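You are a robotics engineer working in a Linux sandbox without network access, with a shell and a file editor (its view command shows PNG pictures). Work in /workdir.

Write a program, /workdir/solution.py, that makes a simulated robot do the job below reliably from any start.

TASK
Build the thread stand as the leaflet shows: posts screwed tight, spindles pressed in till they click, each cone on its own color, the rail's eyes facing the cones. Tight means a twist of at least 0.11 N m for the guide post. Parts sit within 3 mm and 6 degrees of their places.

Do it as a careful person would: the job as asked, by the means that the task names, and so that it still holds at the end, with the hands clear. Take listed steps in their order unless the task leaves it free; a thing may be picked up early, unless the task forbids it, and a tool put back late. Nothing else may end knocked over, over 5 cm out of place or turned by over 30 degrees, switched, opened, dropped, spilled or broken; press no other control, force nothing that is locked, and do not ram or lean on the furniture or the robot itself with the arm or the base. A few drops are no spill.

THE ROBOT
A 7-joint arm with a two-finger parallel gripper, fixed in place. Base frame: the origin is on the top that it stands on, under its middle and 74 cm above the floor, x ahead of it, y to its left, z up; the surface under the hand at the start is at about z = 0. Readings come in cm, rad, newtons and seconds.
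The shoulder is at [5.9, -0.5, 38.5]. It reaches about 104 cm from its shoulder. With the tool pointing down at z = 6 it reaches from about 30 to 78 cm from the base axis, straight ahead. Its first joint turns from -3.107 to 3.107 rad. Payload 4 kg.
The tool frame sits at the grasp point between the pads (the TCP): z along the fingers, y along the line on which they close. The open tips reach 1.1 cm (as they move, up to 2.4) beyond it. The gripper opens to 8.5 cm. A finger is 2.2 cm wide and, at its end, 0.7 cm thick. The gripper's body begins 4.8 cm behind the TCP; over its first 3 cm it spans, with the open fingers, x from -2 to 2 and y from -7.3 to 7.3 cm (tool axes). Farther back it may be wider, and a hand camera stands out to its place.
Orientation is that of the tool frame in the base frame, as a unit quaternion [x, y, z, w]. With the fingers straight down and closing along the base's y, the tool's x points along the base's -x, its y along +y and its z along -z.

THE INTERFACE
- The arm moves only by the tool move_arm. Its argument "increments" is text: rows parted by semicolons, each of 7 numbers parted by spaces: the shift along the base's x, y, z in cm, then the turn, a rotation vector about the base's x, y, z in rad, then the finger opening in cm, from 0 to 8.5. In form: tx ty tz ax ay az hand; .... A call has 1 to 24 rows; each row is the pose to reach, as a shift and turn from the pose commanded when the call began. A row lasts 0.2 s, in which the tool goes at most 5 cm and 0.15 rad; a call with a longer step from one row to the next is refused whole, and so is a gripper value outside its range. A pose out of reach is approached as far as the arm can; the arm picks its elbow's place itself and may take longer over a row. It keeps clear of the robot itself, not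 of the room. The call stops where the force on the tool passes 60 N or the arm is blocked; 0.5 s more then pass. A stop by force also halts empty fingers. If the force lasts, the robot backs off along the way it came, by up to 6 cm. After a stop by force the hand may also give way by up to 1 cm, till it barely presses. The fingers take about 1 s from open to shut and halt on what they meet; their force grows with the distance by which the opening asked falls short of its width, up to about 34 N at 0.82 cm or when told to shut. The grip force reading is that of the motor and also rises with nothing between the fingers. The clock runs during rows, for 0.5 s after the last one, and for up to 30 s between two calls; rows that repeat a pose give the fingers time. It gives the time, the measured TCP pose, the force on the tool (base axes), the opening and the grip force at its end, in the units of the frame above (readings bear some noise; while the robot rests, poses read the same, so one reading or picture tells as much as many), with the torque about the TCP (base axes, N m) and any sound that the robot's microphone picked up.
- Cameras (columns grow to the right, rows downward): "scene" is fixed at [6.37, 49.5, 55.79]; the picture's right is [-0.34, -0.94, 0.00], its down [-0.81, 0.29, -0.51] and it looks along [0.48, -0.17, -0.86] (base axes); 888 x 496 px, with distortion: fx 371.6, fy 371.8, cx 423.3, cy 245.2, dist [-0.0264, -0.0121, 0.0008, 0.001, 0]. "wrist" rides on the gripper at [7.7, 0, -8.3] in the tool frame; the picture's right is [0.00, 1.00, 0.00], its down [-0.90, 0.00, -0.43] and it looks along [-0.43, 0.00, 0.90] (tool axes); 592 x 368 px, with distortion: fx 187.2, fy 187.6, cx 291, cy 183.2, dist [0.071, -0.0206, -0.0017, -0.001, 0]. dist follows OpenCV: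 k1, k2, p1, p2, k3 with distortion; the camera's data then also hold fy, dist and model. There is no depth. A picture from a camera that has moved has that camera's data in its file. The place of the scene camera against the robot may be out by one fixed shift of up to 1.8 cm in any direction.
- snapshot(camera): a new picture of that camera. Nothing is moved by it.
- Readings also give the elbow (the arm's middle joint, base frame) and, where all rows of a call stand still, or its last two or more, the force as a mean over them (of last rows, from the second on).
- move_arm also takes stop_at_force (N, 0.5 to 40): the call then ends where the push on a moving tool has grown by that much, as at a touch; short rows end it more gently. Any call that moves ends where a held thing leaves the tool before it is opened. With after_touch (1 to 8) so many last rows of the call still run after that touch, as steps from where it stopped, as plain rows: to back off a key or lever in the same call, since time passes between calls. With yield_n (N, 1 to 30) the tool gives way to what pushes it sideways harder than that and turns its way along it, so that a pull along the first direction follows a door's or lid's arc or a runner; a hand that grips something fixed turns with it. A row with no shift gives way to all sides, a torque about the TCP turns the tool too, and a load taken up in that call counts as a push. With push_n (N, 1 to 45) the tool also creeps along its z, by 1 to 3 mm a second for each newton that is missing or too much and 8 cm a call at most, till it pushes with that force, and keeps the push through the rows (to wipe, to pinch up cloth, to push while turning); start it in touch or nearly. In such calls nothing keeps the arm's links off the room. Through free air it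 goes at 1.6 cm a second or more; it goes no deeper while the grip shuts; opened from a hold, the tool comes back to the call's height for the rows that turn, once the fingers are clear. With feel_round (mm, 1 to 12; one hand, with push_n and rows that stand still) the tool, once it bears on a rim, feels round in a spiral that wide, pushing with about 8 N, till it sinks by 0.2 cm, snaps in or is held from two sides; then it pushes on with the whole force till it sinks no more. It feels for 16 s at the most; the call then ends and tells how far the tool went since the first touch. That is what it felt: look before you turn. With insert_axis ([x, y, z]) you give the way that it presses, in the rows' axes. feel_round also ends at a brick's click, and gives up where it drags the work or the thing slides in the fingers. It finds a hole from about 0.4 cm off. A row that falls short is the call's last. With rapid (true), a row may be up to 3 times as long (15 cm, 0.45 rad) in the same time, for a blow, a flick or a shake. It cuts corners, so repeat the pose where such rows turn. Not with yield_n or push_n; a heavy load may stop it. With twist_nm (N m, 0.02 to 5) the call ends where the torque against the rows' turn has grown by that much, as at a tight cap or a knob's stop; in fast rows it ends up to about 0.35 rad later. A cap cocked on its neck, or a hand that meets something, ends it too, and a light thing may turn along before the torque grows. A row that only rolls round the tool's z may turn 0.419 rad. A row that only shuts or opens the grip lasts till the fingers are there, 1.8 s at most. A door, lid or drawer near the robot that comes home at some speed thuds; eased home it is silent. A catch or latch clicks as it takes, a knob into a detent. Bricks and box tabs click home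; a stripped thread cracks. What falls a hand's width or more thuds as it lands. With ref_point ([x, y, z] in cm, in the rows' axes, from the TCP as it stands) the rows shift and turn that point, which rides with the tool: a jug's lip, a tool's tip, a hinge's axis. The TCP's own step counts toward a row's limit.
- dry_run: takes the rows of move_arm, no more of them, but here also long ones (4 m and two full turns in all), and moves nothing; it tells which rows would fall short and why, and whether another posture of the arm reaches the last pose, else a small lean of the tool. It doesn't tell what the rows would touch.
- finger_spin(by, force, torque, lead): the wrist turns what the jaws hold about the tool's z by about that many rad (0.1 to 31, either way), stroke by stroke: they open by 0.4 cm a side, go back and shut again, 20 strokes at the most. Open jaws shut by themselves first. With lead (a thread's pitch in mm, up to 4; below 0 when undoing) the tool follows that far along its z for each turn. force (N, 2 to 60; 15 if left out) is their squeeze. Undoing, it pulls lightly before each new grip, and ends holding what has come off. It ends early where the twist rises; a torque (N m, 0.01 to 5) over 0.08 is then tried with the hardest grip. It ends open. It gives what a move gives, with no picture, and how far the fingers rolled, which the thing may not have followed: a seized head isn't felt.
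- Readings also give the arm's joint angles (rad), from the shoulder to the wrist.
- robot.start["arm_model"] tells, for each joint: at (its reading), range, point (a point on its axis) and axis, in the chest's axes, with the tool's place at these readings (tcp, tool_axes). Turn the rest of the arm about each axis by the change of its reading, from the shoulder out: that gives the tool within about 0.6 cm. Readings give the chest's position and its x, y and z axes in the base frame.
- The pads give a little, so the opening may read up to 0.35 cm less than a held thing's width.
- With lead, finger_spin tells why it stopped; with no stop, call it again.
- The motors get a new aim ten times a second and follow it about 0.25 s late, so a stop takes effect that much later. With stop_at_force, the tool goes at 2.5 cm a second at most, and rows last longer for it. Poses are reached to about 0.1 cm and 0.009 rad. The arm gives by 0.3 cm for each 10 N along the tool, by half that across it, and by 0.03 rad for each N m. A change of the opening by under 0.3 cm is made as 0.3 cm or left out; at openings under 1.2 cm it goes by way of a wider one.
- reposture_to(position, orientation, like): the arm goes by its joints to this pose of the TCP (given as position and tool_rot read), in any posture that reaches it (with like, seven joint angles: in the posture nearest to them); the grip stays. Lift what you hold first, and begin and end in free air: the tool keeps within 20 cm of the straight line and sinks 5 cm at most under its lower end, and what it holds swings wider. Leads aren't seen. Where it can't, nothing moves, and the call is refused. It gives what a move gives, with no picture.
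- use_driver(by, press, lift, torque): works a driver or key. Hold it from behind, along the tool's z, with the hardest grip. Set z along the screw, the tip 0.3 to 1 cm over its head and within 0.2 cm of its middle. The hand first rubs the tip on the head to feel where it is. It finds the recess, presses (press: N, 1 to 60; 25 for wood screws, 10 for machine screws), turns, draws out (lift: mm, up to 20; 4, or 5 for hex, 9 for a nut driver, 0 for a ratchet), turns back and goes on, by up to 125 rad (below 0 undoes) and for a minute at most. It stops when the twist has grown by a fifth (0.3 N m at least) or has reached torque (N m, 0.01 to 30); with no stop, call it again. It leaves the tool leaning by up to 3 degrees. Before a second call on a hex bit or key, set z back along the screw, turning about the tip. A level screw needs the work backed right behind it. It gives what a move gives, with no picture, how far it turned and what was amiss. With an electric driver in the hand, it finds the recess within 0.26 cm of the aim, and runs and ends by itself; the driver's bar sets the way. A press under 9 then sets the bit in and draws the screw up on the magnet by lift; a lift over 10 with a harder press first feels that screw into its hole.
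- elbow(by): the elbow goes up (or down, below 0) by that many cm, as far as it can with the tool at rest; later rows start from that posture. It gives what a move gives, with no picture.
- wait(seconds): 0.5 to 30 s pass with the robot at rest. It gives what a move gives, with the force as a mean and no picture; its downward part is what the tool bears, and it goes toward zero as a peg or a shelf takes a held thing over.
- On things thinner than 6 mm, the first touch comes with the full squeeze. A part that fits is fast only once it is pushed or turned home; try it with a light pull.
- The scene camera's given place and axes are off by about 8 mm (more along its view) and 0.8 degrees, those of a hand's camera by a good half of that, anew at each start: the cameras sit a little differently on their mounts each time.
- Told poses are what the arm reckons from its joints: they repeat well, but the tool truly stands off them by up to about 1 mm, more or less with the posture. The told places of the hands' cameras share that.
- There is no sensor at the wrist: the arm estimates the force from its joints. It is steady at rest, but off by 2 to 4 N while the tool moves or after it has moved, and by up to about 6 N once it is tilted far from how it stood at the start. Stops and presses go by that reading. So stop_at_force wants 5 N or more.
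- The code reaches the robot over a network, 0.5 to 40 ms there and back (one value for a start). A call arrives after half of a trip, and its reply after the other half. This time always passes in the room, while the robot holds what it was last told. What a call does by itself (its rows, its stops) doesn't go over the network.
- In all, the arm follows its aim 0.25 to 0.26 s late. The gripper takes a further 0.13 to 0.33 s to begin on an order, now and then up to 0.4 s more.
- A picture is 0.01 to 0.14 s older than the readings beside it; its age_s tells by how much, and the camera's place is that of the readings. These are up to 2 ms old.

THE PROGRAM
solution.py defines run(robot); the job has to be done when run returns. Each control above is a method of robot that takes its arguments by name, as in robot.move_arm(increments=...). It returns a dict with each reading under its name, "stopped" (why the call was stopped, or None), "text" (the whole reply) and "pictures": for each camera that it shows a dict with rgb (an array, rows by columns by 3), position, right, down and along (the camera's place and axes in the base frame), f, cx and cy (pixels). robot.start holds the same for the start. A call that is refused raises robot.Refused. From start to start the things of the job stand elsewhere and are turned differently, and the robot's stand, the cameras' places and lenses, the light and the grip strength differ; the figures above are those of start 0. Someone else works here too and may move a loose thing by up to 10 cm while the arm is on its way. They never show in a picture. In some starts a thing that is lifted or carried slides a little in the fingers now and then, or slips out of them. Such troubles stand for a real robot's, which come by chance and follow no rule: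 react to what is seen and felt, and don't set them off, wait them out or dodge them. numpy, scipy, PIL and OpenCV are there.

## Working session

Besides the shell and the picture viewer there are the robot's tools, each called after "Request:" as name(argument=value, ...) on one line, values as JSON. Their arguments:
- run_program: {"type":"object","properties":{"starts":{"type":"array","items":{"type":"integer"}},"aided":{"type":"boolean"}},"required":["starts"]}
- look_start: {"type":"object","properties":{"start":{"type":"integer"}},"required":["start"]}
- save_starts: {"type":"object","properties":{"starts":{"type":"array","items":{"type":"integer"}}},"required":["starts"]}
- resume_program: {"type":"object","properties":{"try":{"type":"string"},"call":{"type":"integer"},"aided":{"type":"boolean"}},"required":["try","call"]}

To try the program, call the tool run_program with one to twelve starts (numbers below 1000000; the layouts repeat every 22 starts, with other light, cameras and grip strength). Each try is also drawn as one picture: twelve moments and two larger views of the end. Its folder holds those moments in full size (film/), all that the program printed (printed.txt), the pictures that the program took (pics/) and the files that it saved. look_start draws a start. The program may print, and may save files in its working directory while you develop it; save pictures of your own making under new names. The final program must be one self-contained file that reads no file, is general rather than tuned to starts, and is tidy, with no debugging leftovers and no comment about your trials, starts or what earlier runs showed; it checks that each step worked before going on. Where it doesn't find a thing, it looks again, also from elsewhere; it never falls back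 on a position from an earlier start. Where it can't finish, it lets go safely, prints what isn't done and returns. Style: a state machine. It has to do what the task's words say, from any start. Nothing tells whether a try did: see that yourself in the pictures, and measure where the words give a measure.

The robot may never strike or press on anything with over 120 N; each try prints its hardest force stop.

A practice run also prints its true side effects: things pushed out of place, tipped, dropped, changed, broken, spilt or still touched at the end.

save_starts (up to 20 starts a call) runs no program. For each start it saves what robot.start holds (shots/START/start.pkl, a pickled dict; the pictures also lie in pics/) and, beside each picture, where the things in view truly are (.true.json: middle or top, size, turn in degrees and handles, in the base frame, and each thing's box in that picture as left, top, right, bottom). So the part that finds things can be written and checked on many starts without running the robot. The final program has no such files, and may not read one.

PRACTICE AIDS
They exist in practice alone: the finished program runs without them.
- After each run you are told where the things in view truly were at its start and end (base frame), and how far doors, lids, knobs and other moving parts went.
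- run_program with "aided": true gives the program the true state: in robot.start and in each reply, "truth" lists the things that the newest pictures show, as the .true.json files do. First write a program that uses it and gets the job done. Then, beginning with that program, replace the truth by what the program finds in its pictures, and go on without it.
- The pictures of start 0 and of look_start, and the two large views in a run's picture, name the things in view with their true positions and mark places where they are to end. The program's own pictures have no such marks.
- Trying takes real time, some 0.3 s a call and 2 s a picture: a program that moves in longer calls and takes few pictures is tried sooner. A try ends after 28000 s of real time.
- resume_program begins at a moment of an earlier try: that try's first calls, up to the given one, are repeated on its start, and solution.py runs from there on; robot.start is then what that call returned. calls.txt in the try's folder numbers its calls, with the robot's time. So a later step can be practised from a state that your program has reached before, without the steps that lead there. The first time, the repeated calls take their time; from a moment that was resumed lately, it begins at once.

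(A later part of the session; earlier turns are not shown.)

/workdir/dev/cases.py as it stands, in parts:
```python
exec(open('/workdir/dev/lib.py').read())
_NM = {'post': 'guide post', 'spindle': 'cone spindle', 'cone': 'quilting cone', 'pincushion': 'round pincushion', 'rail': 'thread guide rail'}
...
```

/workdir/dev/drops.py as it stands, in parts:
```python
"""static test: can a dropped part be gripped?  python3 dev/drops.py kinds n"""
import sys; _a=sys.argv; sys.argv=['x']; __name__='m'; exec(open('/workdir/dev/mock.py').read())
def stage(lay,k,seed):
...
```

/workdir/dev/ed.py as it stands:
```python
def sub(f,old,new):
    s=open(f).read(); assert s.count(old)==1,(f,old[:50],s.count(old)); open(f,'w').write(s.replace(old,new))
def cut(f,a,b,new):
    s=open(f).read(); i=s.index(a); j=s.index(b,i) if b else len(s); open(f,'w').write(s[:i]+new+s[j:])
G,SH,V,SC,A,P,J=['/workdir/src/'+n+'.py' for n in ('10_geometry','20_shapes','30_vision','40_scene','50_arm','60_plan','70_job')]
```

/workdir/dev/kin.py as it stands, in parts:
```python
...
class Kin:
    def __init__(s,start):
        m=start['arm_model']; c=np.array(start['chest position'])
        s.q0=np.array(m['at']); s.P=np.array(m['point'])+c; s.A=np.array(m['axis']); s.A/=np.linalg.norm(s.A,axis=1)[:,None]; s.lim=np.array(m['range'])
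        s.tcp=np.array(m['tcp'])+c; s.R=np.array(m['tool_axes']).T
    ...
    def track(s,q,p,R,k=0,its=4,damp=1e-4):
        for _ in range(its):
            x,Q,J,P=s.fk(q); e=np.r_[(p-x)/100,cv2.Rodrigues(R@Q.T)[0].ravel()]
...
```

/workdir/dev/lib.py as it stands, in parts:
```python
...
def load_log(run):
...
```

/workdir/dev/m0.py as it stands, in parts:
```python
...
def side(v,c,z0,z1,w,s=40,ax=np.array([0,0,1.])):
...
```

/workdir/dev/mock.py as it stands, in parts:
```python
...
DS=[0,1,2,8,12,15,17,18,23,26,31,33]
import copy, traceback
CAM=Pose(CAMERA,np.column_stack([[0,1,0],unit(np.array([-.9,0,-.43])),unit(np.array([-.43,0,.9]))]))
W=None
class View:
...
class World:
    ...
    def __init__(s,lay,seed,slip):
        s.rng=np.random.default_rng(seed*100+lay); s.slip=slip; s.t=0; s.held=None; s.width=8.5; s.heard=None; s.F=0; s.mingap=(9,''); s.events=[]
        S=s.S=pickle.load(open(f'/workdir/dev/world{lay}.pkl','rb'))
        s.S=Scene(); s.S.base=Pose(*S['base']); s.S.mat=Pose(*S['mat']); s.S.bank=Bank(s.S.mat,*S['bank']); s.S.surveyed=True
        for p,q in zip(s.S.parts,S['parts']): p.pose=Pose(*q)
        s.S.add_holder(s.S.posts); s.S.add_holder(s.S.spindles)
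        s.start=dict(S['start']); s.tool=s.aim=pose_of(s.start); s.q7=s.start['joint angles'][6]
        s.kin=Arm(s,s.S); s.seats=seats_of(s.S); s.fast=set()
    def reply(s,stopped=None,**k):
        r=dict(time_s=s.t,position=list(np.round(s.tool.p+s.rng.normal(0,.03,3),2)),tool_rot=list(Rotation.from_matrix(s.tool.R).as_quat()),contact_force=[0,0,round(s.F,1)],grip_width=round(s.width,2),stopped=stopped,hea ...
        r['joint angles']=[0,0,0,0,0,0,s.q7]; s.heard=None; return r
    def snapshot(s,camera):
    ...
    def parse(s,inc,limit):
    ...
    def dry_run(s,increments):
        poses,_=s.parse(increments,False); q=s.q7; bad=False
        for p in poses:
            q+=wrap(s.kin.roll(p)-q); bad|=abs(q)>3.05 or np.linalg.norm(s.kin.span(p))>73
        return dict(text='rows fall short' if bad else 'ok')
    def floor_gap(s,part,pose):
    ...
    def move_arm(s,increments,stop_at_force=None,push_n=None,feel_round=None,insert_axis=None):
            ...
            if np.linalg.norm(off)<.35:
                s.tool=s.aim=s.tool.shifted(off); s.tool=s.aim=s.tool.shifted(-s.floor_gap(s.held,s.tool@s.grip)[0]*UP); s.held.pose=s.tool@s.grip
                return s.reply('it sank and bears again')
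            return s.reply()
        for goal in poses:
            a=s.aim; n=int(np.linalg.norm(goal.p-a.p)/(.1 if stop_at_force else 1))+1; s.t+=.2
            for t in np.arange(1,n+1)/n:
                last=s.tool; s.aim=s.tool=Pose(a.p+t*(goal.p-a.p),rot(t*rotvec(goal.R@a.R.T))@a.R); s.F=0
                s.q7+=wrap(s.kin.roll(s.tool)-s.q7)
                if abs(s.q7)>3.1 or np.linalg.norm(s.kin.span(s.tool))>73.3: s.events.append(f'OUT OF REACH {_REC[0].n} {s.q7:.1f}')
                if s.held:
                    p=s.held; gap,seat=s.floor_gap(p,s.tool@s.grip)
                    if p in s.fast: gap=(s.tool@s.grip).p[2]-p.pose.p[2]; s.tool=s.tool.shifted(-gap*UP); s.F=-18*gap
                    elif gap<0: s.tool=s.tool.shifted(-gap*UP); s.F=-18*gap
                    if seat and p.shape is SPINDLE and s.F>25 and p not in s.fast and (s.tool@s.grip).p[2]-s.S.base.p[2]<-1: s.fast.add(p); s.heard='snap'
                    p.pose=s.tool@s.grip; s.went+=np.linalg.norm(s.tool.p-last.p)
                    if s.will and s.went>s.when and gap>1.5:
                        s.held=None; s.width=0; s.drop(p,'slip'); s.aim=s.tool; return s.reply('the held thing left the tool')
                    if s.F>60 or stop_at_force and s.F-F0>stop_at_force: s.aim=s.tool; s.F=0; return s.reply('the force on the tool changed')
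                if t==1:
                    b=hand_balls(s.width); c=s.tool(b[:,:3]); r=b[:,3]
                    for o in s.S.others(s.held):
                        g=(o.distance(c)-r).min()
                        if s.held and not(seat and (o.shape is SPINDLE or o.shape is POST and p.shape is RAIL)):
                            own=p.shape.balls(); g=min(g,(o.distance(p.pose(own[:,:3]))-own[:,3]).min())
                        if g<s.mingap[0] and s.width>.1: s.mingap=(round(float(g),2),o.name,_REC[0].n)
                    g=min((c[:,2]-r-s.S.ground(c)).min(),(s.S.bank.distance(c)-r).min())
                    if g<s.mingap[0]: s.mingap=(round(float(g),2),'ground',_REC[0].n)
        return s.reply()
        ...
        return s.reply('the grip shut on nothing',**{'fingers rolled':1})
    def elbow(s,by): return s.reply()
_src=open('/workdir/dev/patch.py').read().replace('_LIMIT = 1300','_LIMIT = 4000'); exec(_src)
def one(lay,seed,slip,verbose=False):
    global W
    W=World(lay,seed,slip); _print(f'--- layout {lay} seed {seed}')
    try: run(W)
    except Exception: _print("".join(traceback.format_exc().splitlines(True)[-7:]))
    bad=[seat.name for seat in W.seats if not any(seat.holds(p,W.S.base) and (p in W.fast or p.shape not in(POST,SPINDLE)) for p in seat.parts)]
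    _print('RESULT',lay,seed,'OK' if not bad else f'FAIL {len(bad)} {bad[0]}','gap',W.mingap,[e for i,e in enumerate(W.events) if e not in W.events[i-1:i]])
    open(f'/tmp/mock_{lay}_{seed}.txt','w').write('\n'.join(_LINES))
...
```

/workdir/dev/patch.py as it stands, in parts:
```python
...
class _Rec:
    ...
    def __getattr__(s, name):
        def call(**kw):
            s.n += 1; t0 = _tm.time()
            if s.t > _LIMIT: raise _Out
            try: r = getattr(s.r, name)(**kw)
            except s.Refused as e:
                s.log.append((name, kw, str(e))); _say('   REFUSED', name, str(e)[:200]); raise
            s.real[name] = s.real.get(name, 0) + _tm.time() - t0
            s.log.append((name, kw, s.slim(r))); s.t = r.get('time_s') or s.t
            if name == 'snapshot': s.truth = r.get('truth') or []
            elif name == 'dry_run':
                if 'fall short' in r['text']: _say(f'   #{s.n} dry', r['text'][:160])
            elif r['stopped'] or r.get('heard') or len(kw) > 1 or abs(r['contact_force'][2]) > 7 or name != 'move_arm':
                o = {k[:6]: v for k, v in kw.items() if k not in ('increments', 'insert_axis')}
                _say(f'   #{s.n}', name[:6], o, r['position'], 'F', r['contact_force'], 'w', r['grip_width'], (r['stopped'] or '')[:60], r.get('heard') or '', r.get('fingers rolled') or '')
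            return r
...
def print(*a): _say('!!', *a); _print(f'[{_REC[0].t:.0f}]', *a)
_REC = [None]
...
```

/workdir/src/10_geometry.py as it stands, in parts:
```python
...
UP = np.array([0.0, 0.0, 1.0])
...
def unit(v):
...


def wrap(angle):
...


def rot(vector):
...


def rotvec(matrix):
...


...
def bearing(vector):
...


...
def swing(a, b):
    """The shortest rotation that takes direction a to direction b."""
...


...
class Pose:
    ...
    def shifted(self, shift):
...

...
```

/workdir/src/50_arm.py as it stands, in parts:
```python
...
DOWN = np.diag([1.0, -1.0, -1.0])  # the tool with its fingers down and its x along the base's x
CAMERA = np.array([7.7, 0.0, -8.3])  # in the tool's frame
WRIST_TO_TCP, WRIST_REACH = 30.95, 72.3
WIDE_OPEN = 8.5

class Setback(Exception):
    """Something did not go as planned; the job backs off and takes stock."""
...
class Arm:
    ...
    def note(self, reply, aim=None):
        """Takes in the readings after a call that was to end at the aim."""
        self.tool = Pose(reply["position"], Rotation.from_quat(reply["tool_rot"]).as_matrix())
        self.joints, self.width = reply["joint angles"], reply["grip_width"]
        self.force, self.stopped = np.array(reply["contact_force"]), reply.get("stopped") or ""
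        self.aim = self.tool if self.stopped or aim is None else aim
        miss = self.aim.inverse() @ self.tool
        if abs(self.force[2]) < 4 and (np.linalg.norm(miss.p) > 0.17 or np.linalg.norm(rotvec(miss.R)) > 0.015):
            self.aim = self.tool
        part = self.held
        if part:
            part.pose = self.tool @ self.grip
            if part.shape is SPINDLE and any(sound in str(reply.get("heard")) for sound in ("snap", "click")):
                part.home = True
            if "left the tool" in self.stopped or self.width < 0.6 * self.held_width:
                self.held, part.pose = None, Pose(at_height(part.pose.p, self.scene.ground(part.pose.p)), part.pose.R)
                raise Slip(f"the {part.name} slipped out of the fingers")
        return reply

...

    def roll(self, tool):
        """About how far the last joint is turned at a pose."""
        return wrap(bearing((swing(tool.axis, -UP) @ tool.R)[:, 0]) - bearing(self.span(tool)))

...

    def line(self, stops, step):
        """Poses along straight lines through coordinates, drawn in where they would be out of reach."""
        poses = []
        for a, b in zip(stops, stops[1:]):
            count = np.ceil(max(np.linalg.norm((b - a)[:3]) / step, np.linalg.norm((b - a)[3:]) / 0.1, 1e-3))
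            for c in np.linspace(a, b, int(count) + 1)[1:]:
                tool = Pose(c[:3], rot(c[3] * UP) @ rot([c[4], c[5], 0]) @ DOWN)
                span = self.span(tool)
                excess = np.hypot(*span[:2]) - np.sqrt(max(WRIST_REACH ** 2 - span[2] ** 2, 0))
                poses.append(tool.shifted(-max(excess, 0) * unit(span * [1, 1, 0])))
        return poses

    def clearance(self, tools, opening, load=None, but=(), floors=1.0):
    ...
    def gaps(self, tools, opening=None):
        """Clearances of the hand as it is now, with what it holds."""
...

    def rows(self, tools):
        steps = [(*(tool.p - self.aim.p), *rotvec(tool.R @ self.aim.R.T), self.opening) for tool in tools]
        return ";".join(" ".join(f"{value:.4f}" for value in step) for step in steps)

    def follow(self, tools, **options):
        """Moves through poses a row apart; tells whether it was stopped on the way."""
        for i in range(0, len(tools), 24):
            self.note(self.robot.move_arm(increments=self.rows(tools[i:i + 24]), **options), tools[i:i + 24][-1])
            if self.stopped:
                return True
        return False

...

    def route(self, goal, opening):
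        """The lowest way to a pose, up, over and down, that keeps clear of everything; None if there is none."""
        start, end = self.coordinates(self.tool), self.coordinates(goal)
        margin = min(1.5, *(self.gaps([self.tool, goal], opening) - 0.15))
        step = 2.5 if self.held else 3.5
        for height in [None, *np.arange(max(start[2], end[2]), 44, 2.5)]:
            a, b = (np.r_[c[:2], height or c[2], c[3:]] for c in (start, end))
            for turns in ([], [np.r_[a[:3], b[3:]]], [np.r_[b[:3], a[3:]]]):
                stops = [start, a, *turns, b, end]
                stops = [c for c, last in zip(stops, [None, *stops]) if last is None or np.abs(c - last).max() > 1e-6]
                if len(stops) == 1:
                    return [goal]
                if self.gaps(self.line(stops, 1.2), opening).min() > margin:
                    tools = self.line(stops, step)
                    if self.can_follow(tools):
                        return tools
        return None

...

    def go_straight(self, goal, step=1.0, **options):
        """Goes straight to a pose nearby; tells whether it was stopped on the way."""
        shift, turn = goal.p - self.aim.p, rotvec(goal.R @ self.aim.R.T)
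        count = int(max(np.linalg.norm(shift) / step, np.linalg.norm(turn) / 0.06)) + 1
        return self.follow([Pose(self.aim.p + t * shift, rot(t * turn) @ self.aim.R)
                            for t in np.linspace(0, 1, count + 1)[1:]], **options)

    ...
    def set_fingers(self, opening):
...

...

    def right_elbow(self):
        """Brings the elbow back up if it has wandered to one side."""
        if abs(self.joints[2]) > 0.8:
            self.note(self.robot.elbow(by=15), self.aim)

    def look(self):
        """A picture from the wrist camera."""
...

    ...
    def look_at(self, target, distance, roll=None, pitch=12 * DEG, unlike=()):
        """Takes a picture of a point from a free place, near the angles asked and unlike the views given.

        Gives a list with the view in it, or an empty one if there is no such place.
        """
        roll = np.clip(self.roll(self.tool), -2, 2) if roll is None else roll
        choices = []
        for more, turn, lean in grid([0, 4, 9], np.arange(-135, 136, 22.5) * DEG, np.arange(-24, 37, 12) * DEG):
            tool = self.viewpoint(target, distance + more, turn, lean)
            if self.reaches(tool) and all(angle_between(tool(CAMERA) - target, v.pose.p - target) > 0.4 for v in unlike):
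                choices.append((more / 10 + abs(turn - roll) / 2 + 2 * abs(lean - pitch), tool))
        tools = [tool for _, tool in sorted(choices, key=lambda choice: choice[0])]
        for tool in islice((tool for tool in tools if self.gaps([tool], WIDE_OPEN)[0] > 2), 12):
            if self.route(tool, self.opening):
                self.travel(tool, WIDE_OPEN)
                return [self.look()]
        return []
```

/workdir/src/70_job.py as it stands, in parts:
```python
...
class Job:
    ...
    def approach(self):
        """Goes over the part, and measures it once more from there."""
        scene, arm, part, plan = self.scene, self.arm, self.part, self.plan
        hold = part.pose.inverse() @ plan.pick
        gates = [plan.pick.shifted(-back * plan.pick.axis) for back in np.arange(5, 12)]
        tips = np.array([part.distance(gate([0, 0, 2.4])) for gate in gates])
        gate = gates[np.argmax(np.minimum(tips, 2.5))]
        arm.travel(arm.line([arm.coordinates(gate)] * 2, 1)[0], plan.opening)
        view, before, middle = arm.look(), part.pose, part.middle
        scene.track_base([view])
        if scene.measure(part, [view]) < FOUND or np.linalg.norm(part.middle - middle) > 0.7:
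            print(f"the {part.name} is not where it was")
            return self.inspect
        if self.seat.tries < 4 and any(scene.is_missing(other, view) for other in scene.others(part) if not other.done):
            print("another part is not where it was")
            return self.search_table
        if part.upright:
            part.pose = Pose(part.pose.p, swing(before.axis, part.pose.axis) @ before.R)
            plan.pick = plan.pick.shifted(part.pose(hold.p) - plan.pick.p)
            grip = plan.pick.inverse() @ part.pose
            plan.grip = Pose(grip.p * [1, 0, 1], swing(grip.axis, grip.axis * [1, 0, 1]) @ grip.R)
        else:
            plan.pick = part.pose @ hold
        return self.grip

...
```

```bash
cd /workdir; cat > /tmp/k1.py <<'E'
exec(open('/workdir/dev/lib.py').read())
for run,ns in (('018_start15',[246]),('018_start17',[197]),('018_start5',[155,194,588,655,669])):
    L=load_log(run)
    for n in ns:
        k=n-1
        while not(isinstance(L[k][2],dict) and 'joint angles' in L[k][2]): k-=1
        print(run,n,np.array(L[k][2]['joint angles']),'->',np.array(L[n][2]['joint angles']),L[n][2]['time_s']-L[k][2]['time_s'],L[n][2]['text'][:80].replace('\n',' '))
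L=load_log('018_start1')
seen=set()
for n,(name,kw,r) in enumerate(L):
    if name=='dry_run' and 'fall short' in r['text']:
        if len(seen)<2: print(n,r['text'])
        seen.add(n)
for n,(name,kw,r) in enumerate(L):
    if name=='dry_run' and 'fall short' not in r['text']: print(r); break
print(L[0][2]['arm_model'])
E
python3 /tmp/k1.py
```

```text
018_start15 246 [ 0.496  1.082 -0.869  1.726  0.382  0.363  0.963] -> [ 0.956  0.859 -0.072  1.745 -1.094  0.616  2.185] 4.599999999999909 time_s: 573.8 position: [20.3, 54.74, 14.14] tool_rot: [0.416, 0.855, 0.134, -0.
018_start17 197 [ 0.311  1.15  -0.887  1.196  0.501  1.229  1.806] -> [ 0.559  0.988 -0.271  1.21  -0.079  1.155  2.185] 2.199999999999932 time_s: 538.8 position: [42.23, 41.31, 15.32] tool_rot: [0.129, 0.976, 0.025, -0
018_start5 155 [-0.077  0.778 -0.969  1.473  0.771  1.056 -0.562] -> [ 0.236  0.6   -0.351  1.487  0.258  0.885 -0.194] 3.0 time_s: 331.4 position: [56.97, 25.0, 28.66] tool_rot: [0.968, 0.227, 0.101, -0.
018_start5 194 [ 0.072  1.208 -1.164  1.19   0.421  1.347  1.621] -> [ 0.457  0.915 -0.133  1.21  -0.456  1.367  2.225] 4.5 time_s: 371.4 position: [42.1, 39.23, 23.03] tool_rot: [0.251, 0.917, 0.08, -0.3
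018_start5 588 [-0.265  1.445 -1.204  1.002  0.609  1.332  1.649] -> [-0.012  1.178 -0.319  1.023 -0.284  1.257  2.142] 5.5 time_s: 951.9 position: [59.57, 22.86, 12.74] tool_rot: [0.445, 0.84, 0.147, -0.
018_start5 655 [-0.232  0.798 -0.801  2.248 -0.445 -0.218  1.281] -> [ 0.206  0.625 -0.168  2.26   1.016 -0.384 -0.297] 6.599999999999909 time_s: 1037.6 position: [45.01, 26.74, 17.51] tool_rot: [0.815, 0.491, 0.264, -
018_start5 669 [ 0.005  1.012 -0.822  1.183  0.7    1.44  -0.093] -> [ 0.248  0.876 -0.237  1.197  0.253  1.297  0.195] 4.600000000000136 time_s: 1051.7 position: [56.79, 17.03, 20.85] tool_rot: [0.932, 0.346, -0.098, 
176 would fall short: row 23, 24 (row 23: joint 7 at its end (1 is at the shoulder); short by 0.1 cm and 1.134 rad; another posture of the arm reaches the last pose)
177 would fall short: row 21, 22, 23, 24 (row 21: joint 7 at its end (1 is at the shoulder); short by 0.0 cm and 1.326 rad; another posture of the arm reaches the last pose)
{'stopped': None, 'text': 'every row is in reach', 'every row is in reach': '', 'truth': [{'name': 'thread stand base', 'centre': [37.4, 40.5, 3.2], 'size': [33.0, 13.0, 3.8], 'yaw': 135.0, 'tilt': 0, 'foot_top_z': [1.3, 5.1]}, {'name': 'quilting cone', 'centre': [1.7, 77.0, 2.2], 'size': [5.4, 5.1, 9.4], 'yaw': 31.0, 'tilt': 94, 'foot_top_z': [-1.5, 5.9]}, {'name': 'quilting cone', 'centre': [9.7, 60.2, 6.0], 'size': [5.4, 5.1, 9.4], 'yaw': -157.0, 'tilt': 0, 'foot_top_z': [1.3, 10.7]}, {'name': 'quilting cone', 'centre': [32.9, 73.3, 6.0], 'size': [5.4, 5.1, 9.4], 'yaw': 85.0, 'tilt': 0, 'foot_top_z': [1.3, 10.7]}, {'name': 'thread guide rail', 'centre': [48.7, 51.9, 2.0], 'size': [23.2, 4.5, 1.3], 'yaw': 135.0, 'tilt': 0, 'foot_top_z': [1.3, 2.6]}, {'name': 'round pincushion', 'centre': [20.2, 80.4, 3.4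], 'size': [4.4, 4.4, 4.1], 'yaw': 100.0, 'tilt': 0, 'foot_top_z': [1.3, 5.4]}, {'name': 'cone spindle', 'centre': [62.5, 30.4, 5.6], 'size': [1.6, 1.6, 8.3], 'yaw': -45.0, 'tilt': 0, 'foot_top_z': [1.4, 9.7]}, {'name': 'cone spindle', 'centre': [57.3, 25.1, 5.6], 'size': [1.6, 1.6, 8.3], 'yaw': -45.0, 'tilt': 0, 'foot_top_z': [1.4, 9.7]}, {'name': 'cone spindle', 'centre': [52.0, 19.7, 5.6], 'size': [1.6, 1.6, 8.3], 'yaw': -45.0, 'tilt': 0, 'foot_top_z': [1.4, 9.7]}, {'name': 'guide post', 'centre': [64.7, 19.8, 9.3], 'size': [1.8, 1.8, 16.0], 'yaw': -45.0, 'tilt': 0, 'foot_top_z': [1.3, 17.3]}, {'name': 'guide post', 'centre': [58.4, 13.4, 9.3], 'size': [1.8, 1.8, 16.0], 'yaw': -45.0, 'tilt': 0, 'foot_top_z': [1.3, 17.3]}], 'pictures': {}}
{'at': [-0.3927, 0.71175, -1.05819, 1.4858, 0.62989, 1.31214, 2.4185], 'range': [[-3.05433, 3.05433], [-2.19911, 2.19911], [-3.05433, 3.05433], [0.03491, 2.53073], [-3.05433, 3.05433], [-2.04204, 2.04204], [-3.05433, 3.05433]], 'point': [[6.0, 0.0, -12.83], [5.79, -0.5, 0.0], [18.25, -6.34, 15.93], [30.67, -11.15, 32.23], [45.52, 2.62, 27.28], [53.19, 9.41, 24.58], [53.2, 9.42, 7.83]], 'axis': [[0.0, 0.0, 1.0], [0.3827, 0.9239, 0.0], [-0.6034, 0.25, -0.7572], [-0.4219, 0.7057, 0.5692], [-0.7254, -0.6394, 0.255], [-0.6613, 0.7501, -0.0006], [-0.001, -0.0001, 1.0]], 'slides': [False, False, False, False, False, False, False], 'tcp': [53.21, 9.43, -6.37], 'tool_axes': [[-1.0, 0.0006, -0.001], [0.0006, 1.0, 0.0001], [0.001, 0.0001, -1.0]]}
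```

```bash
cd /workdir; cat > /tmp/e1.py <<'E'
exec(open('/workdir/dev/ed.py').read())
sub(A,'WRIST_TO_TCP, WRIST_REACH = 30.95, 72.3\n','UPPER_ARM, FOREARM, WRIST_TO_TCP, WRIST_REACH = 42.1, 31.4, 30.95, 72.3\nLEAST_BEND = 0.35  # of the wrist; when it is straighter, its other joints spin round\n')
cut(A,'    def roll(self, tool):','    def line(self','''    def wrist(self, tool):
        """The twist, bend and roll of the last three joints at a pose, with the elbow straight up."""
        span = self.span(tool)
        far = np.linalg.norm(span)
        cosine = (FOREARM ** 2 + far ** 2 - UPPER_ARM ** 2) / (2 * FOREARM * far)
        dip = np.arccos(np.clip(cosine, -1, 1)) - np.arcsin(span[2] / far)
        x, y, z = tool.R.T @ rot(bearing(span) * UP) @ rot([0, dip, 0])
        hinge = np.array([0, -z[2], z[1]])
        return -np.arctan2(z[1], -z[2]), np.arccos(np.clip(z[0], -1, 1)), np.arctan2(hinge @ x, -hinge @ y)

    def roll(self, tool):
        return self.wrist(tool)[2]

    def reaches(self, tool):
        if not 30 < np.linalg.norm(self.span(tool)) < WRIST_REACH:
            return False
        twist, bend, roll = self.wrist(tool)
        return abs(twist) < 1.5 and bend > LEAST_BEND and abs(roll) < 2.8

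    def coordinates(self, tool):
        """Position, heading and lean of a pose; a straight line in them keeps the last joint in its range."""
        near = bearing(self.span(tool)) + (self.joints[6] if tool is self.tool else self.roll(tool))
        yaw = near + wrap(bearing((swing(tool.axis, -UP) @ tool.R)[:, 0]) - near)
        return np.r_[tool.p, yaw, (rot(-yaw * UP) @ rotvec(swing(-UP, tool.axis)))[:2]]

''')
cut(A,'    def rows(self, tools):','    def follow(','''    def rows(self, tools):
        """The poses as text; a turn goes on past a half turn without a jump."""
        rows, last = [], np.zeros(3)
        for tool in tools:
            turn = rotvec(tool.R @ self.aim.R.T)
            last = min((turn, turn - 2 * np.pi * unit(turn)), key=lambda way: np.linalg.norm(way - last))
            rows.append(" ".join(f"{value:.4f}" for value in (*(tool.p - self.aim.p), *last, self.opening)))
        return ";".join(rows)

''')
cut(A,'    def route(self','    def go_straight(','''    def routes(self, goal):
        """Yields ways to a pose, up, over and down, that keep clear of everything, the lowest first."""
        start, end = self.coordinates(self.tool), self.coordinates(goal)
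        margin = min(1.5, *(self.gaps([self.tool, goal]) - 0.15))
        least_bend = min(LEAST_BEND, self.wrist(self.tool)[1], self.wrist(goal)[1]) - 0.1
        for height in [None, *np.arange(max(start[2], end[2]), 44, 2.5)]:
            a, b = (np.r_[c[:2], height or c[2], c[3:]] for c in (start, end))
            unleaning = [np.r_[a[:4], 0, 0], np.r_[b[:4], 0, 0]]
            for turns in ([], [np.r_[a[:3], b[3:]]], [np.r_[b[:3], a[3:]]], unleaning):
                stops = [start, a, *turns, b, end]
                tools = self.line(stops, 2.5 if self.held else 3.5) or [goal]
                if min(self.wrist(tool)[1] for tool in tools) > least_bend:
                    if self.gaps(self.line(stops, 1.2) or tools).min() > margin:
                        yield tools

    def route(self, goal):
        """The first of the free ways to a pose that the arm can follow; None if there is none."""
        return next(filter(self.can_follow, islice(self.routes(goal), 8)), None)

    def travel(self, goal, opening=None, tools=None):
        """Goes to a pose through free air, by the poses given or a way of its own."""
        opening = 0.0 if self.held else opening or self.opening
        if not tools and abs(opening - self.opening) > 0.3 and self.gaps([self.tool], opening)[0] > 0.3:
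            self.set_fingers(opening)
        tools = tools or self.route(goal)
        if tools is None:
            self.right_elbow(0)
            tools = self.route(goal)
        if tools is None:
            raise Setback("there is no free way for the hand")
        if self.follow(tools + tools[-1:]) or np.linalg.norm(self.tool.p - goal.p) > 0.8:
            raise Setback("the arm was stopped on its way")
        if abs(opening - self.opening) > 0.3:
            self.set_fingers(opening)

''')
sub(A,'''            count = np.ceil(max(np.linalg.norm((b - a)[:3]) / step, np.linalg.norm((b - a)[3:]) / 0.1, 1e-3))
''','''            count = np.ceil(max(np.linalg.norm((b - a)[:3]) / step, np.linalg.norm((b - a)[3:]) / 0.1) - 0.01)
''')
sub(A,'''                tool = Pose(c[:3], rot(c[3] * UP) @ rot([c[4], c[5], 0]) @ DOWN)
                span = self.span(tool)
                excess = np.hypot(*span[:2]) - np.sqrt(max(WRIST_REACH ** 2 - span[2] ** 2, 0))
                poses.append(tool.shifted(-max(excess, 0) * unit(span * [1, 1, 0])))
        return poses
''','''                poses.append(self.drawn_in(Pose(c[:3], rot(c[3] * UP) @ rot([c[4], c[5], 0]) @ DOWN)))
        return poses
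''')
sub(A,'''    def line(self, stops, step):
        """Poses along straight lines through coordinates, drawn in where they would be out of reach."""
''','''    def drawn_in(self, tool):
        """The pose, brought nearer if it is out of reach."""
        span = self.span(tool)
        excess = np.hypot(*span[:2]) - np.sqrt(max(WRIST_REACH ** 2 - span[2] ** 2, 0))
        return tool.shifted(-max(excess, 0) * unit(span * [1, 1, 0]))

    def line(self, stops, step):
        """Poses along straight lines through coordinates."""
''')
sub(J,'arm.travel(arm.line([arm.coordinates(gate)] * 2, 1)[0], plan.opening)','arm.travel(arm.drawn_in(gate), plan.opening)')
sub(A,'''    def right_elbow(self):
        """Brings the elbow back up if it has wandered to one side."""
        if abs(self.joints[2]) > 0.8:
''','''    def right_elbow(self, allowed=0.55):
        """Brings the elbow back up if it has wandered to one side."""
        if abs(self.joints[2]) > allowed:
''')
sub(A,'''            if self.route(tool, self.opening):
                self.travel(tool, WIDE_OPEN)
                return [self.look()]
''','''            way = self.route(tool)
            if way:
                self.travel(tool, WIDE_OPEN, way)
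                return [self.look()]
''')
# mock with real kinematics
M='/workdir/dev/mock.py'
sub(M,"import copy, traceback\n","import copy, traceback\nfrom kin import Kin\n")
sub(M,"s.q7=s.start['joint angles'][6]\n","s.q=np.array(s.start['joint angles']); s.K=Kin(s.start); s.q=s.K.track(s.q,s.tool.p,s.tool.R)[0]; s.dry=0; s.minq6=9\n")
sub(M,"r['joint angles']=[0,0,0,0,0,0,s.q7]","r['joint angles']=list(s.q)")
cut(M,"        poses,_=s.parse(increments,False)","        return dict(text='rows fall","""        poses,_=s.parse(increments,False); q=s.q; bad=False; s.dry+=1; a=s.aim
        for p in poses:
            n=int(np.linalg.norm(rotvec(p.R@a.R.T))/.15)+1
            for t in np.arange(1,n+1)/n: q,e,f=s.K.track(q,a.p+t*(p.p-a.p),rot(t*rotvec(p.R@a.R.T))@a.R,its=5)
            a=p; bad|=e>.3 or f>.02
""")
cut(M,"                s.q7+=wrap(","                if s.held:\n                    p=s.held; gap","""                if t==1:
                    s.q,e,f=s.K.track(s.q,s.tool.p,s.tool.R,its=6); s.minq6=min(s.minq6,s.q[5])
                    if e>.3 or f>.02: s.events.append(f'OUT OF REACH {_REC[0].n} {s.q.round(1)}')
""")
sub(M,"    def elbow(s,by): return s.reply()\n","""    def elbow(s,by):
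        for _ in range(60):
            if abs(s.q[2])<.25: break
            n=np.linalg.svd(s.K.fk(s.q)[2])[2][-1]; q,e,f=s.K.track(s.q-.05*n*np.sign(n[2]*s.q[2]),s.tool.p,s.tool.R)
            if e>.1 or f>.01: break
            s.q=q
        s.t+=4; return s.reply()
""")
sub(M,"'gap',W.mingap,","'gap',W.mingap,'dry',W.dry,f'q6 {W.minq6:.2f}',")
E
python3 /tmp/e1.py; cat dev/mkworld.py; cat dev/d0.py | head -30; ls shots; export OMP_NUM_THREADS=1; time python3 dev/mock.py all 0 0
```

```text
import sys; sys.path.insert(0,'/workdir/dev')
from lib import *
from d0 import DS
NM = {'post': 'guide post', 'spindle': 'cone spindle', 'cone': 'quilting cone', 'pincushion': 'round pincushion', 'rail': 'thread guide rail'}
for s in sorted(DS):
    S,vs,T=load_scene(s); t0=time.time(); out=[]
    for p in S.parts:
        S.search(p,vs[:5])
    S.add_holder(S.posts); S.add_holder(S.spindles)
    for p in S.parts:
        if p.pose is None: S.search(p,vs)
        if p.pose is None: out.append(p.name+' NONE'); continue
        q=S.measure(p,vs[:5]); c=p.middle+(p.pose.R[:,0]*1.05 if p.shape is RAIL else 0)
        e=min(np.linalg.norm(c-t['centre']) for t in T if t['name']==NM[p.name.split()[-1]]); out.append(f'{p.name[:3]} {q:.2f}/{e:.2f}')
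    print(s,f'{time.time()-t0:.0f}s',' '.join(out),flush=True)
    st={k:v for k,v in pickle.load(open(f'/workdir/shots/{s}/start.pkl','rb')).items() if k not in('pictures','truth')}
    pickle.dump(dict(base=(S.base.p,S.base.R),mat=(S.mat.p,S.mat.R),bank=(S.bank.stations,S.bank.clear),parts=[(p.pose.p,p.pose.R) for p in S.parts],start=st),open(f'/workdir/dev/world{s}.pkl','wb'))
import pickle,glob,numpy as np,cv2
DS={int(f.split('start')[1].split('/')[0]):pickle.load(open(f,'rb')) for f in glob.glob('/workdir/runs/014_start*/data.pkl')}
0
1
10
11
12
13
14
15
16
17
18
19
2
20
21
22
23
24
25
26
27
28
29
3
30
31
32
33
34
35
36
37
38
39
4
5
6
7
8
9
--- layout 0 seed 0
guide@187 guide@326 spind@353 spind@379 spind@405 pink@430 yello@452 blue@477 pincu@504 rail@534 [538] The thread stand is built.
real 7s cpu 8s calls 234 robot 538 {'snapshot': 0, 'dry_run': 0, 'move_arm': 1, 'elbow': 0, 'finger_spin': 0}
RESULT 0 0 OK gap (0.34, 'ground', 215) dry 34 q6 0.29 []
--- layout 1 seed 0
guide@184 guide@323 spind@346 spind@371 spind@395 pink@464 yello@494 blue@519 pincu@542 rail@569 [573] The thread stand is built.
real 10s cpu 17s calls 264 robot 573 {'snapshot': 0, 'dry_run': 0, 'move_arm': 2, 'elbow': 0, 'finger_spin': 0}
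RESULT 1 0 OK gap (0.15, 'ground', 245) dry 40 q6 0.10 []
--- layout 2 seed 0
guide@181 guide@320 spind@343 spind@368 spind@392 pink@414 yello@436 blue@457 pincu@522 rail@549 [553] The thread stand is built.
real 8s cpu 25s calls 260 robot 553 {'snapshot': 0, 'dry_run': 0, 'move_arm': 2, 'finger_spin': 0, 'elbow': 0}
RESULT 2 0 OK gap (0.26, 'ground', 215) dry 40 q6 0.19 []
--- layout 8 seed 0
guide@183 guide@323 spind@346 spind@370 spind@395 pink@418 yello@442 blue@463 pincu@484 rail@508 [512] The thread stand is built.
real 5s cpu 31s calls 228 robot 512 {'snapshot': 0, 'dry_run': 0, 'move_arm': 1, 'elbow': 0, 'finger_spin': 0}
RESULT 8 0 OK gap (0.2, 'ground', 209) dry 34 q6 0.43 []
--- layout 12 seed 0
guide@183 guide@322 spind@345 spind@369 spind@394 pink@416 yello@441 blue@462 pincu@483 rail@516 [520] The thread stand is built.
real 5s cpu 36s calls 231 robot 520 {'snapshot': 0, 'dry_run': 0, 'move_arm': 1, 'elbow': 0, 'finger_spin': 0}
RESULT 12 0 OK gap (0.32, 'ground', 210) dry 34 q6 0.26 []
--- layout 15 seed 0
guide@180 guide@322 spind@344 spind@366 spind@391 pink@414 yello@439 blue@461 pincu@484 rail@534 [538] The thread stand is built.
real 6s cpu 41s calls 251 robot 538 {'snapshot': 0, 'dry_run': 0, 'move_arm': 1, 'finger_spin': 0, 'elbow': 0}
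RESULT 15 0 OK gap (0.19, 'ground', 231) dry 38 q6 0.44 []
--- layout 17 seed 0
guide@180 guide@322 spind@345 spind@371 spind@396 pink@419 yello@450 blue@476 pincu@538 rail@572 [576] The thread stand is built.
real 8s cpu 50s calls 266 robot 576 {'snapshot': 0, 'dry_run': 0, 'move_arm': 2, 'finger_spin': 0, 'elbow': 0}
RESULT 17 0 OK gap (0.22, 'ground', 247) dry 40 q6 0.22 []
--- layout 18 seed 0
guide@180 guide@320 spind@342 spind@367 spind@391 pink@414 yello@444 blue@469 pincu@488 rail@545 [549] The thread stand is built.
real 6s cpu 56s calls 253 robot 549 {'snapshot': 0, 'dry_run': 0, 'move_arm': 1, 'finger_spin': 0, 'elbow': 0}
RESULT 18 0 OK gap (0.23, 'ground', 233) dry 38 q6 0.44 []
--- layout 23 seed 0
guide@184 guide@324 spind@346 spind@371 spind@395 pink@464 yello@493 blue@518 pincu@542 rail@569 [573] The thread stand is built.
real 9s cpu 65s calls 265 robot 573 {'snapshot': 0, 'dry_run': 0, 'move_arm': 2, 'elbow': 0, 'finger_spin': 0}
RESULT 23 0 OK gap (0.14, 'ground', 246) dry 40 q6 0.11 []
--- layout 26 seed 0
guide@179 guide@318 spind@342 spind@366 spind@390 pink@413 yello@447 blue@468 pincu@489 rail@518 [522] The thread stand is built.
real 5s cpu 70s calls 230 robot 522 {'snapshot': 0, 'dry_run': 0, 'move_arm': 1, 'finger_spin': 0, 'elbow': 0}
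RESULT 26 0 OK gap (0.38, 'ground', 211) dry 34 q6 0.38 []
--- layout 31 seed 0
guide@179 guide@319 spind@342 spind@366 spind@391 pink@415 yello@441 blue@462 pincu@479 rail@535 [539] The thread stand is built.
real 6s cpu 76s calls 251 robot 539 {'snapshot': 0, 'dry_run': 0, 'move_arm': 1, 'finger_spin': 0, 'elbow': 0}
RESULT 31 0 OK gap (0.08, 'ground', 231) dry 38 q6 0.40 []
--- layout 33 seed 0
guide@184 guide@323 spind@346 spind@368 spind@391 pink@415 yello@445 blue@506 pincu@526 rail@549 [553] The thread stand is built.
real 8s cpu 84s calls 262 robot 553 {'snapshot': 0, 'dry_run': 0, 'move_arm': 1, 'elbow': 0, 'finger_spin': 0}
RESULT 33 0 OK gap (0.22, 'ground', 187) dry 40 q6 0.41 []/workdir/dev/kin.py:17: RuntimeWarning: divide by zero encountered in scalar divide
  d=J.T@np.linalg.solve(J@J.T+damp*np.eye(6),e); d*=min(1,.3/np.abs(d).max())

real	1m24.547s
user	1m24.251s
sys	0m0.276s
```

```bash
cd /workdir; sed -n 1,135p runs/018_start5/trace.txt | cut -c1-220
```

```text
== find_base #0 t=0  q=[-0.1  1.5  0.   1.2  1.6]
== survey #6 t=6  q=[ 0.5  1.6 -0.3  1.   0.2]
   search pink cone True at [22.05 85.01  5.98] err [ 0.15  0.11 -0.02] tilt 0.0/0
   search yellow cone True at [19.35 48.07  5.99] err [ 0.15  0.07 -0.01] tilt 0.0/0
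   search blue cone True at [36.25 72.4   5.99] err [ 0.15  0.1  -0.01] tilt 0.0/0
   search rail True at [51.93 54.28  1.88] err [ 0.13  0.08 -0.12] tilt 90.1/0 yaw 134.5/135.0
   search guide post True at [61.12 15.71  9.27] err [ 0.12  0.11 -0.03] tilt 0.6/0
   search guide post True at [67.38 22.1   9.22] err [-0.12  0.1  -0.08] tilt 0.1/0
   search spindle True at [54.84 22.08  5.46] err [ 0.14  0.08 -0.14] tilt 0.4/0
   search spindle True at [65.55 32.61  5.5 ] err [ 0.15  0.01 -0.1 ] tilt 0.5/0
   search spindle True at [60.2  27.35  5.47] err [ 0.1   0.05 -0.13] tilt 0.5/0
   search pincushion True at [44.7  70.87  3.34] err [ 0.1   0.07 -0.06] tilt 0.0/0
== calibrate_closely #27 t=27  q=[ 0.   1.9 -0.   0.5  0. ]
   measure #43 pink cone q=0.92 at [22.04 85.01  5.96] err [ 0.14  0.11 -0.04] tilt 0.0/0
   measure #43 yellow cone q=0.85 at [19.33 48.1   6.03] err [0.13 0.1  0.03] tilt 0.0/0
   measure #43 blue cone q=0.88 at [36.26 72.42  5.98] err [ 0.16  0.12 -0.02] tilt 0.0/0
   measure #43 rail q=0.92 at [51.91 54.27  1.89] err [ 0.11  0.07 -0.11] tilt 90.1/0 yaw 134.5/135.0
   measure #43 guide post q=0.80 at [61.13 15.68  9.28] err [ 0.13  0.08 -0.02] tilt 0.4/0
   measure #43 guide post q=0.80 at [67.51 22.01  9.28] err [ 0.01  0.01 -0.02] tilt 0.7/0
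   measure #43 spindle q=0.71 at [54.81 22.1   5.54] err [ 0.11  0.1  -0.06] tilt 0.1/0
   measure #43 spindle q=0.70 at [65.51 32.61  5.56] err [ 0.11  0.01 -0.04] tilt 0.1/0
   measure #43 spindle q=0.68 at [60.16 27.36  5.56] err [ 0.06  0.06 -0.04] tilt 0.4/0
   measure #43 pincushion q=0.73 at [44.69 70.87  3.33] err [ 0.09  0.07 -0.07] tilt 0.0/0
   base [0.1479, 0.1112, -0.59, 0.006, 0.0018, -0.0057] [44.62 42.46  3.87] 134.45 [ 0.12  0.07 -0.03]
== choose #43 t=72  q=[-0.2  1.3  0.7  1.1  0.9]
== make_plan #43 t=72 guide post q=[-0.2  1.3  0.7  1.1  0.9]
   plan roll 44 tilt 0 hold [ 0.   0.  12.8] -> seated True [46.76 30.26  4.27] roll 38 tilt 0
== approach #43 t=72 guide post q=[-0.2  1.3  0.7  1.1  0.9]
   base True [44.64 42.46  3.87] 134.43 [ 0.14  0.07 -0.03]
   measure #47 guide post q=0.74 at [61.23 15.79  9.29] err [ 0.23  0.19 -0.01] tilt 0.1/0
== grip #47 t=80 guide post q=[-0.2  1.3  0.1  1.1  0.7]
   #49 move_a {'stop_a': 12} [61.21, 15.82, 14.05] F [0.4, -2.5, 0.2] w 3.6   
== carry #50 t=86 guide post q=[-0.2  1.3  0.2  0.9  0.7]
== align #53 t=91 guide post q=[-0.2  1.6  0.2  0.9  0.5]
   held #54 q=0.76 slid [-0.12  0.09  0.06] [ 0.04 -0.19  0.  ] at [46.82 30.11 14.83] err [0.12 0.11 0.03] tilt 0.3/0
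   base True [44.63 42.5   3.87] 134.44 [ 0.13  0.1  -0.03]
== sink #55 t=92 guide post q=[-0.2  1.6  0.2  0.8  0.5]
   #56 move_a {'stop_a': 9} [46.71, 30.48, 17.19] F [-0.4, -1.5, 0.6] w 1.76 stopped in row 10: the force on the tool changed by as much   
   sunk -> screw h=0.46 off [ 0.01 -0.03]
== screw #56 t=95 guide post q=[-0.2  1.6  0.2  0.8  0.5]
   #57 finger {'by': 31, 'lead': 1.0, 'torque': 0.25} [46.7, 30.27, 16.95] F [-0.3, -0.7, -1.6] w 2.65   16.755
   #58 finger {'by': 31, 'lead': 1.0, 'torque': 0.25} [46.61, 30.25, 16.86] F [0.5, -2.3, -0.8] w 2.65 the twist at the wrist rose to the torque asked for  8.308
== release #58 t=210 guide post q=[ 0.4  1.6 -0.3  0.8 -1.5]
== verify #61 t=213 guide post q=[ 0.4  1.6 -0.3  1.  -1.5]
   base True [44.63 42.46  3.87] 134.38 [ 0.13  0.07 -0.03]
   measure #61 guide post q=0.80 at [46.75 30.26 11.89] err [ 0.15  0.06 -0.01] tilt 0.1/0
   seated True off [ 0.01 -0.  ]
== choose #61 t=213 guide post q=[ 0.4  1.6 -0.3  1.  -1.5]
== accept #61 t=213 guide post q=[ 0.4  1.6 -0.3  1.  -1.5]
== choose #61 t=213 guide post q=[ 0.4  1.6 -0.3  1.  -1.5]
== make_plan #61 t=213 guide post q=[ 0.4  1.6 -0.3  1.  -1.5]
   plan roll -49 tilt 1 hold [ 0.   0.  12.8] -> seated True [32.47 44.85  4.27] roll -44 tilt 0
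== approach #61 t=213 guide post q=[ 0.4  1.6 -0.3  1.  -1.5]
   base True [44.63 42.53  3.87] 134.57 [ 0.14  0.13 -0.03]
   measure #65 guide post q=0.78 at [67.62 21.96  9.3 ] err [ 0.12 -0.04 -0.  ] tilt 0.5/0
== grip #65 t=218 guide post q=[ 0.2  0.8 -0.2  1.3 -0.8]
   #67 move_a {'stop_a': 12} [67.55, 22.02, 14.09] F [-0.3, -1.5, 0.4] w 3.64   
== carry #68 t=224 guide post q=[ 0.2  0.9 -0.2  1.1 -0.8]
   #71 move_a {} [60.52, 26.58, 24.68] F [0.8, -1.6, -0.9] w 0.0 stopped in row 7: the held thing left the tool; the commande thud 
!! carry: the guide post slipped out of the fingers
== recover #71 t=226 guide post q=[ 0.2  1.1 -0.1  1.2 -0.7]
== let_down #71 t=226 guide post q=[ 0.2  1.1 -0.1  1.2 -0.7]
== inspect #73 t=228 guide post q=[ 0.2  1.1 -0.1  1.2 -0.7]
   base True [44.62 42.52  3.87] 134.47 [ 0.12  0.12 -0.03]
   measure #82 guide post q=0.30 at [59.7  26.   10.84] err [ 3.4  -0.5   7.04] tilt 4.8/86
   search guide post True at [56.36 26.53  2.9 ] err [ 0.06  0.03 -0.9 ] tilt 80.1/86 yaw -14.7/-91.0
== choose #82 t=234 guide post q=[ 0.7  1.8  0.3  0.4 -1.5]
== make_plan #82 t=234 guide post q=[ 0.7  1.8  0.3  0.4 -1.5]
   plan roll -48 tilt 20 hold [0.58 2.17 7.5 ] -> seated False [ 4.9  60.42  2.2 ] roll -78 tilt 28
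== approach #82 t=234 guide post q=[ 0.7  1.8  0.3  0.4 -1.5]
   base False [44.62 42.52  3.87] 134.47 [ 0.12  0.12 -0.03]
   measure #86 guide post q=0.51 at [56.43 26.22  2.9 ] err [ 0.13 -0.28 -0.9 ] tilt 80.0/86 yaw -12.5/-91.0
== grip #86 t=244 guide post q=[ 0.1  0.7 -0.1  1.5 -0.8]
   #88 move_a {'stop_a': 12} [55.62, 26.98, 4.95] F [-0.3, -2.0, -0.9] w 3.6   
== carry #89 t=249 guide post q=[ 0.1  0.8 -0.1  1.4 -0.8]
== put_down #93 t=260 guide post q=[-0.1  0.5 -0.3  1.6 -1.3]
   held #94 q=0.49 slid [-0.08 -0.01  0.03] [ 0.15 -8.22  0.04] at [12.79 60.37  4.01] err [-0.11 -0.23 -0.79] tilt 97.8/75 yaw -2.2/-54.0
   #96 move_a {'stop_a': 7} [12.03, 61.24, 4.26] F [-0.2, -0.8, 1.3] w 1.76 stopped in row 12: the force on the tool changed by as much   
== inspect #98 t=266 guide post q=[-0.   0.5 -0.2  1.6 -1.4]
   base False [44.62 42.52  3.87] 134.47 [ 0.12  0.12 -0.03]
   measure #107 guide post q=0.70 at [13.02 60.88  2.23] err [0.32 0.08 0.03] tilt 89.8/90 yaw -1.2/-92.0
== choose #107 t=273 guide post q=[-0.1  0.8  0.6  1.4 -2.2]
== make_plan #107 t=273 guide post q=[-0.1  0.8  0.6  1.4 -2.2]
   plan roll -63 tilt 48 hold [ 0.    1.65 10.  ] -> seated True [32.45 44.89  4.27] roll -48 tilt 42
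== approach #107 t=273 guide post q=[-0.1  0.8  0.6  1.4 -2.2]
   base False [44.62 42.52  3.87] 134.47 [ 0.12  0.12 -0.03]
   measure #111 guide post q=0.47 at [12.96 60.8   2.17] err [ 0.26 -0.   -0.03] tilt 89.6/90 yaw -1.7/-92.0
== grip #111 t=279 guide post q=[-0.8  0.5  0.1  1.5 -1.1]
   #113 move_a {'stop_a': 12} [14.96, 60.71, 3.77] F [1.5, -2.6, -1.2] w 3.6   
== carry #114 t=284 guide post q=[-0.8  0.7  0.1  1.4 -1.1]
== align #118 t=293 guide post q=[ 0.1  2.2  2.1  0.5 -2.9]
   held #119 q=0.33 slid [ 0.02 -0.01  0.13] [0.02 0.42 0.08] at [32.61 44.93 14.79] err [0.11 0.03 0.19] tilt 0.4/180
   base True [44.6  42.51  3.87] 134.51 [ 0.1   0.11 -0.03]
== sink #120 t=294 guide post q=[-0.   2.2  2.1  0.6 -2.9]
   #121 move_a {'stop_a': 9} [30.97, 44.0, 15.41] F [-2.4, 0.4, 0.5] w 1.81 stopped in row 5: the force on the tool changed by as much a  
   #122 move_a {'push_n': 12, 'feel_r': 3} [31.15, 43.73, 14.13] F [-1.8, -2.1, 0.9] w 1.81 stopped in row 2: it sank and bears again, or is held from t  
   sunk -> release h=0.22 off [-0.5  -0.21]
== release #122 t=301 guide post q=[-0.1  2.2  2.1  0.7 -2.9]
== verify #125 t=304 guide post q=[-0.2  2.3  2.   0.8 -2.8]
   base True [44.58 42.52  3.87] 134.49 [ 0.08  0.12 -0.03]
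   measure #125 guide post q=0.53 at [32.39 44.49 12.29] err [-0.11 -0.01  0.39] tilt 1.1/175
   seated False off [-0.26  0.3 ]
   base True [44.64 42.49  3.87] 134.49 [ 0.14  0.09 -0.03]
   measure #130 guide post q=0.43 at [32.65 44.6  12.29] err [0.15 0.1  0.39] tilt 2.9/175
   seated False off [-0.3   0.06]
   base True [44.65 42.47  3.87] 134.53 [ 0.15  0.07 -0.03]
   measure #134 guide post q=0.47 at [32.52 44.55 12.33] err [0.02 0.05 0.43] tilt 2.1/175
   seated False off [-0.22  0.17]
!! the guide post is not in its seat
== inspect #134 t=311 guide post q=[-0.7  0.9  0.3  1.7 -0.9]
   base True [44.65 42.51  3.87] 134.47 [ 0.15  0.11 -0.03]
   measure #142 guide post q=0.40 at [32.66 44.59 12.31] err [0.16 0.09 0.41] tilt 1.5/175
   search guide post False none
== search_table #142 t=315 guide post q=[-0.2  2.1  1.2  0.8 -2.3]
   base True [44.61 42.49  3.87] 134.47 [ 0.12  0.09 -0.03]
   search guide post True at [32.37 44.63 12.36] err [-0.13  0.13  0.46] tilt 2.0/175
== choose #154 t=328 guide post q=[-1.   1.5  0.8  1.1 -0.6]
   #155 elbow {'by': 15} [56.97, 25.0, 28.66] F [0.9, -1.0, -1.1] w 8.48   
== make_plan #155 t=331 guide post q=[-0.4  1.5  0.3  0.9 -0.2]
   plan roll -0 tilt 2 hold [ 0.   0.  12.8] -> seated True [32.45 44.85  4.27] roll 1 tilt 0
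== approach #155 t=331 guide post q=[-0.4  1.5  0.3  0.9 -0.2]
   base True [44.63 42.47  3.87] 134.48 [ 0.13  0.07 -0.03]
   measure #159 guide post q=0.43 at [32.45 44.12 12.3 ] err [-0.05 -0.38  0.4 ] tilt 1.1/175
== grip #159 t=337 guide post q=[-0.5  1.4  0.3  1.1 -0.3]
   #161 move_a {'stop_a': 12} [32.61, 44.06, 17.03] F [0.1, -0.2, 1.2] w 3.64   
== carry #162 t=343 guide post q=[-0.4  1.5  0.4  0.9 -0.3]
== align #165 t=345 guide post q=[-0.4  1.5  0.4  1.  -0.3]
   held #166 q=0.69 slid [-0.01  0.06  3.57] [-0.1  -6.99  0.02] at [32.51 44.74 11.28] err [-0.19 -0.46 -3.12] tilt 6.8/176
   base True [44.64 42.43  3.87] 134.50 [ 0.15  0.03 -0.03]
!! the guide post has slid in the fingers, or the base has moved
== carry #166 t=345 guide post q=[-0.4  1.5  0.4  1.  -0.3]
== align #169 t=347 guide post q=[-0.5  1.6  0.4  0.8 -0.3]
   held #170 q=0.67 slid [ 0.12 -0.03 -0.24] [ 0.22 -0.91  0.  ] at [32.57 44.92 15.14] err [-0.03 -0.08 -2.86] tilt 1.0/177
   base True [44.61 42.49  3.87] 134.51 [ 0.11  0.09 -0.03]
== sink #171 t=349 guide post q=[-0.5  1.7  0.4  0.8 -0.3]
```

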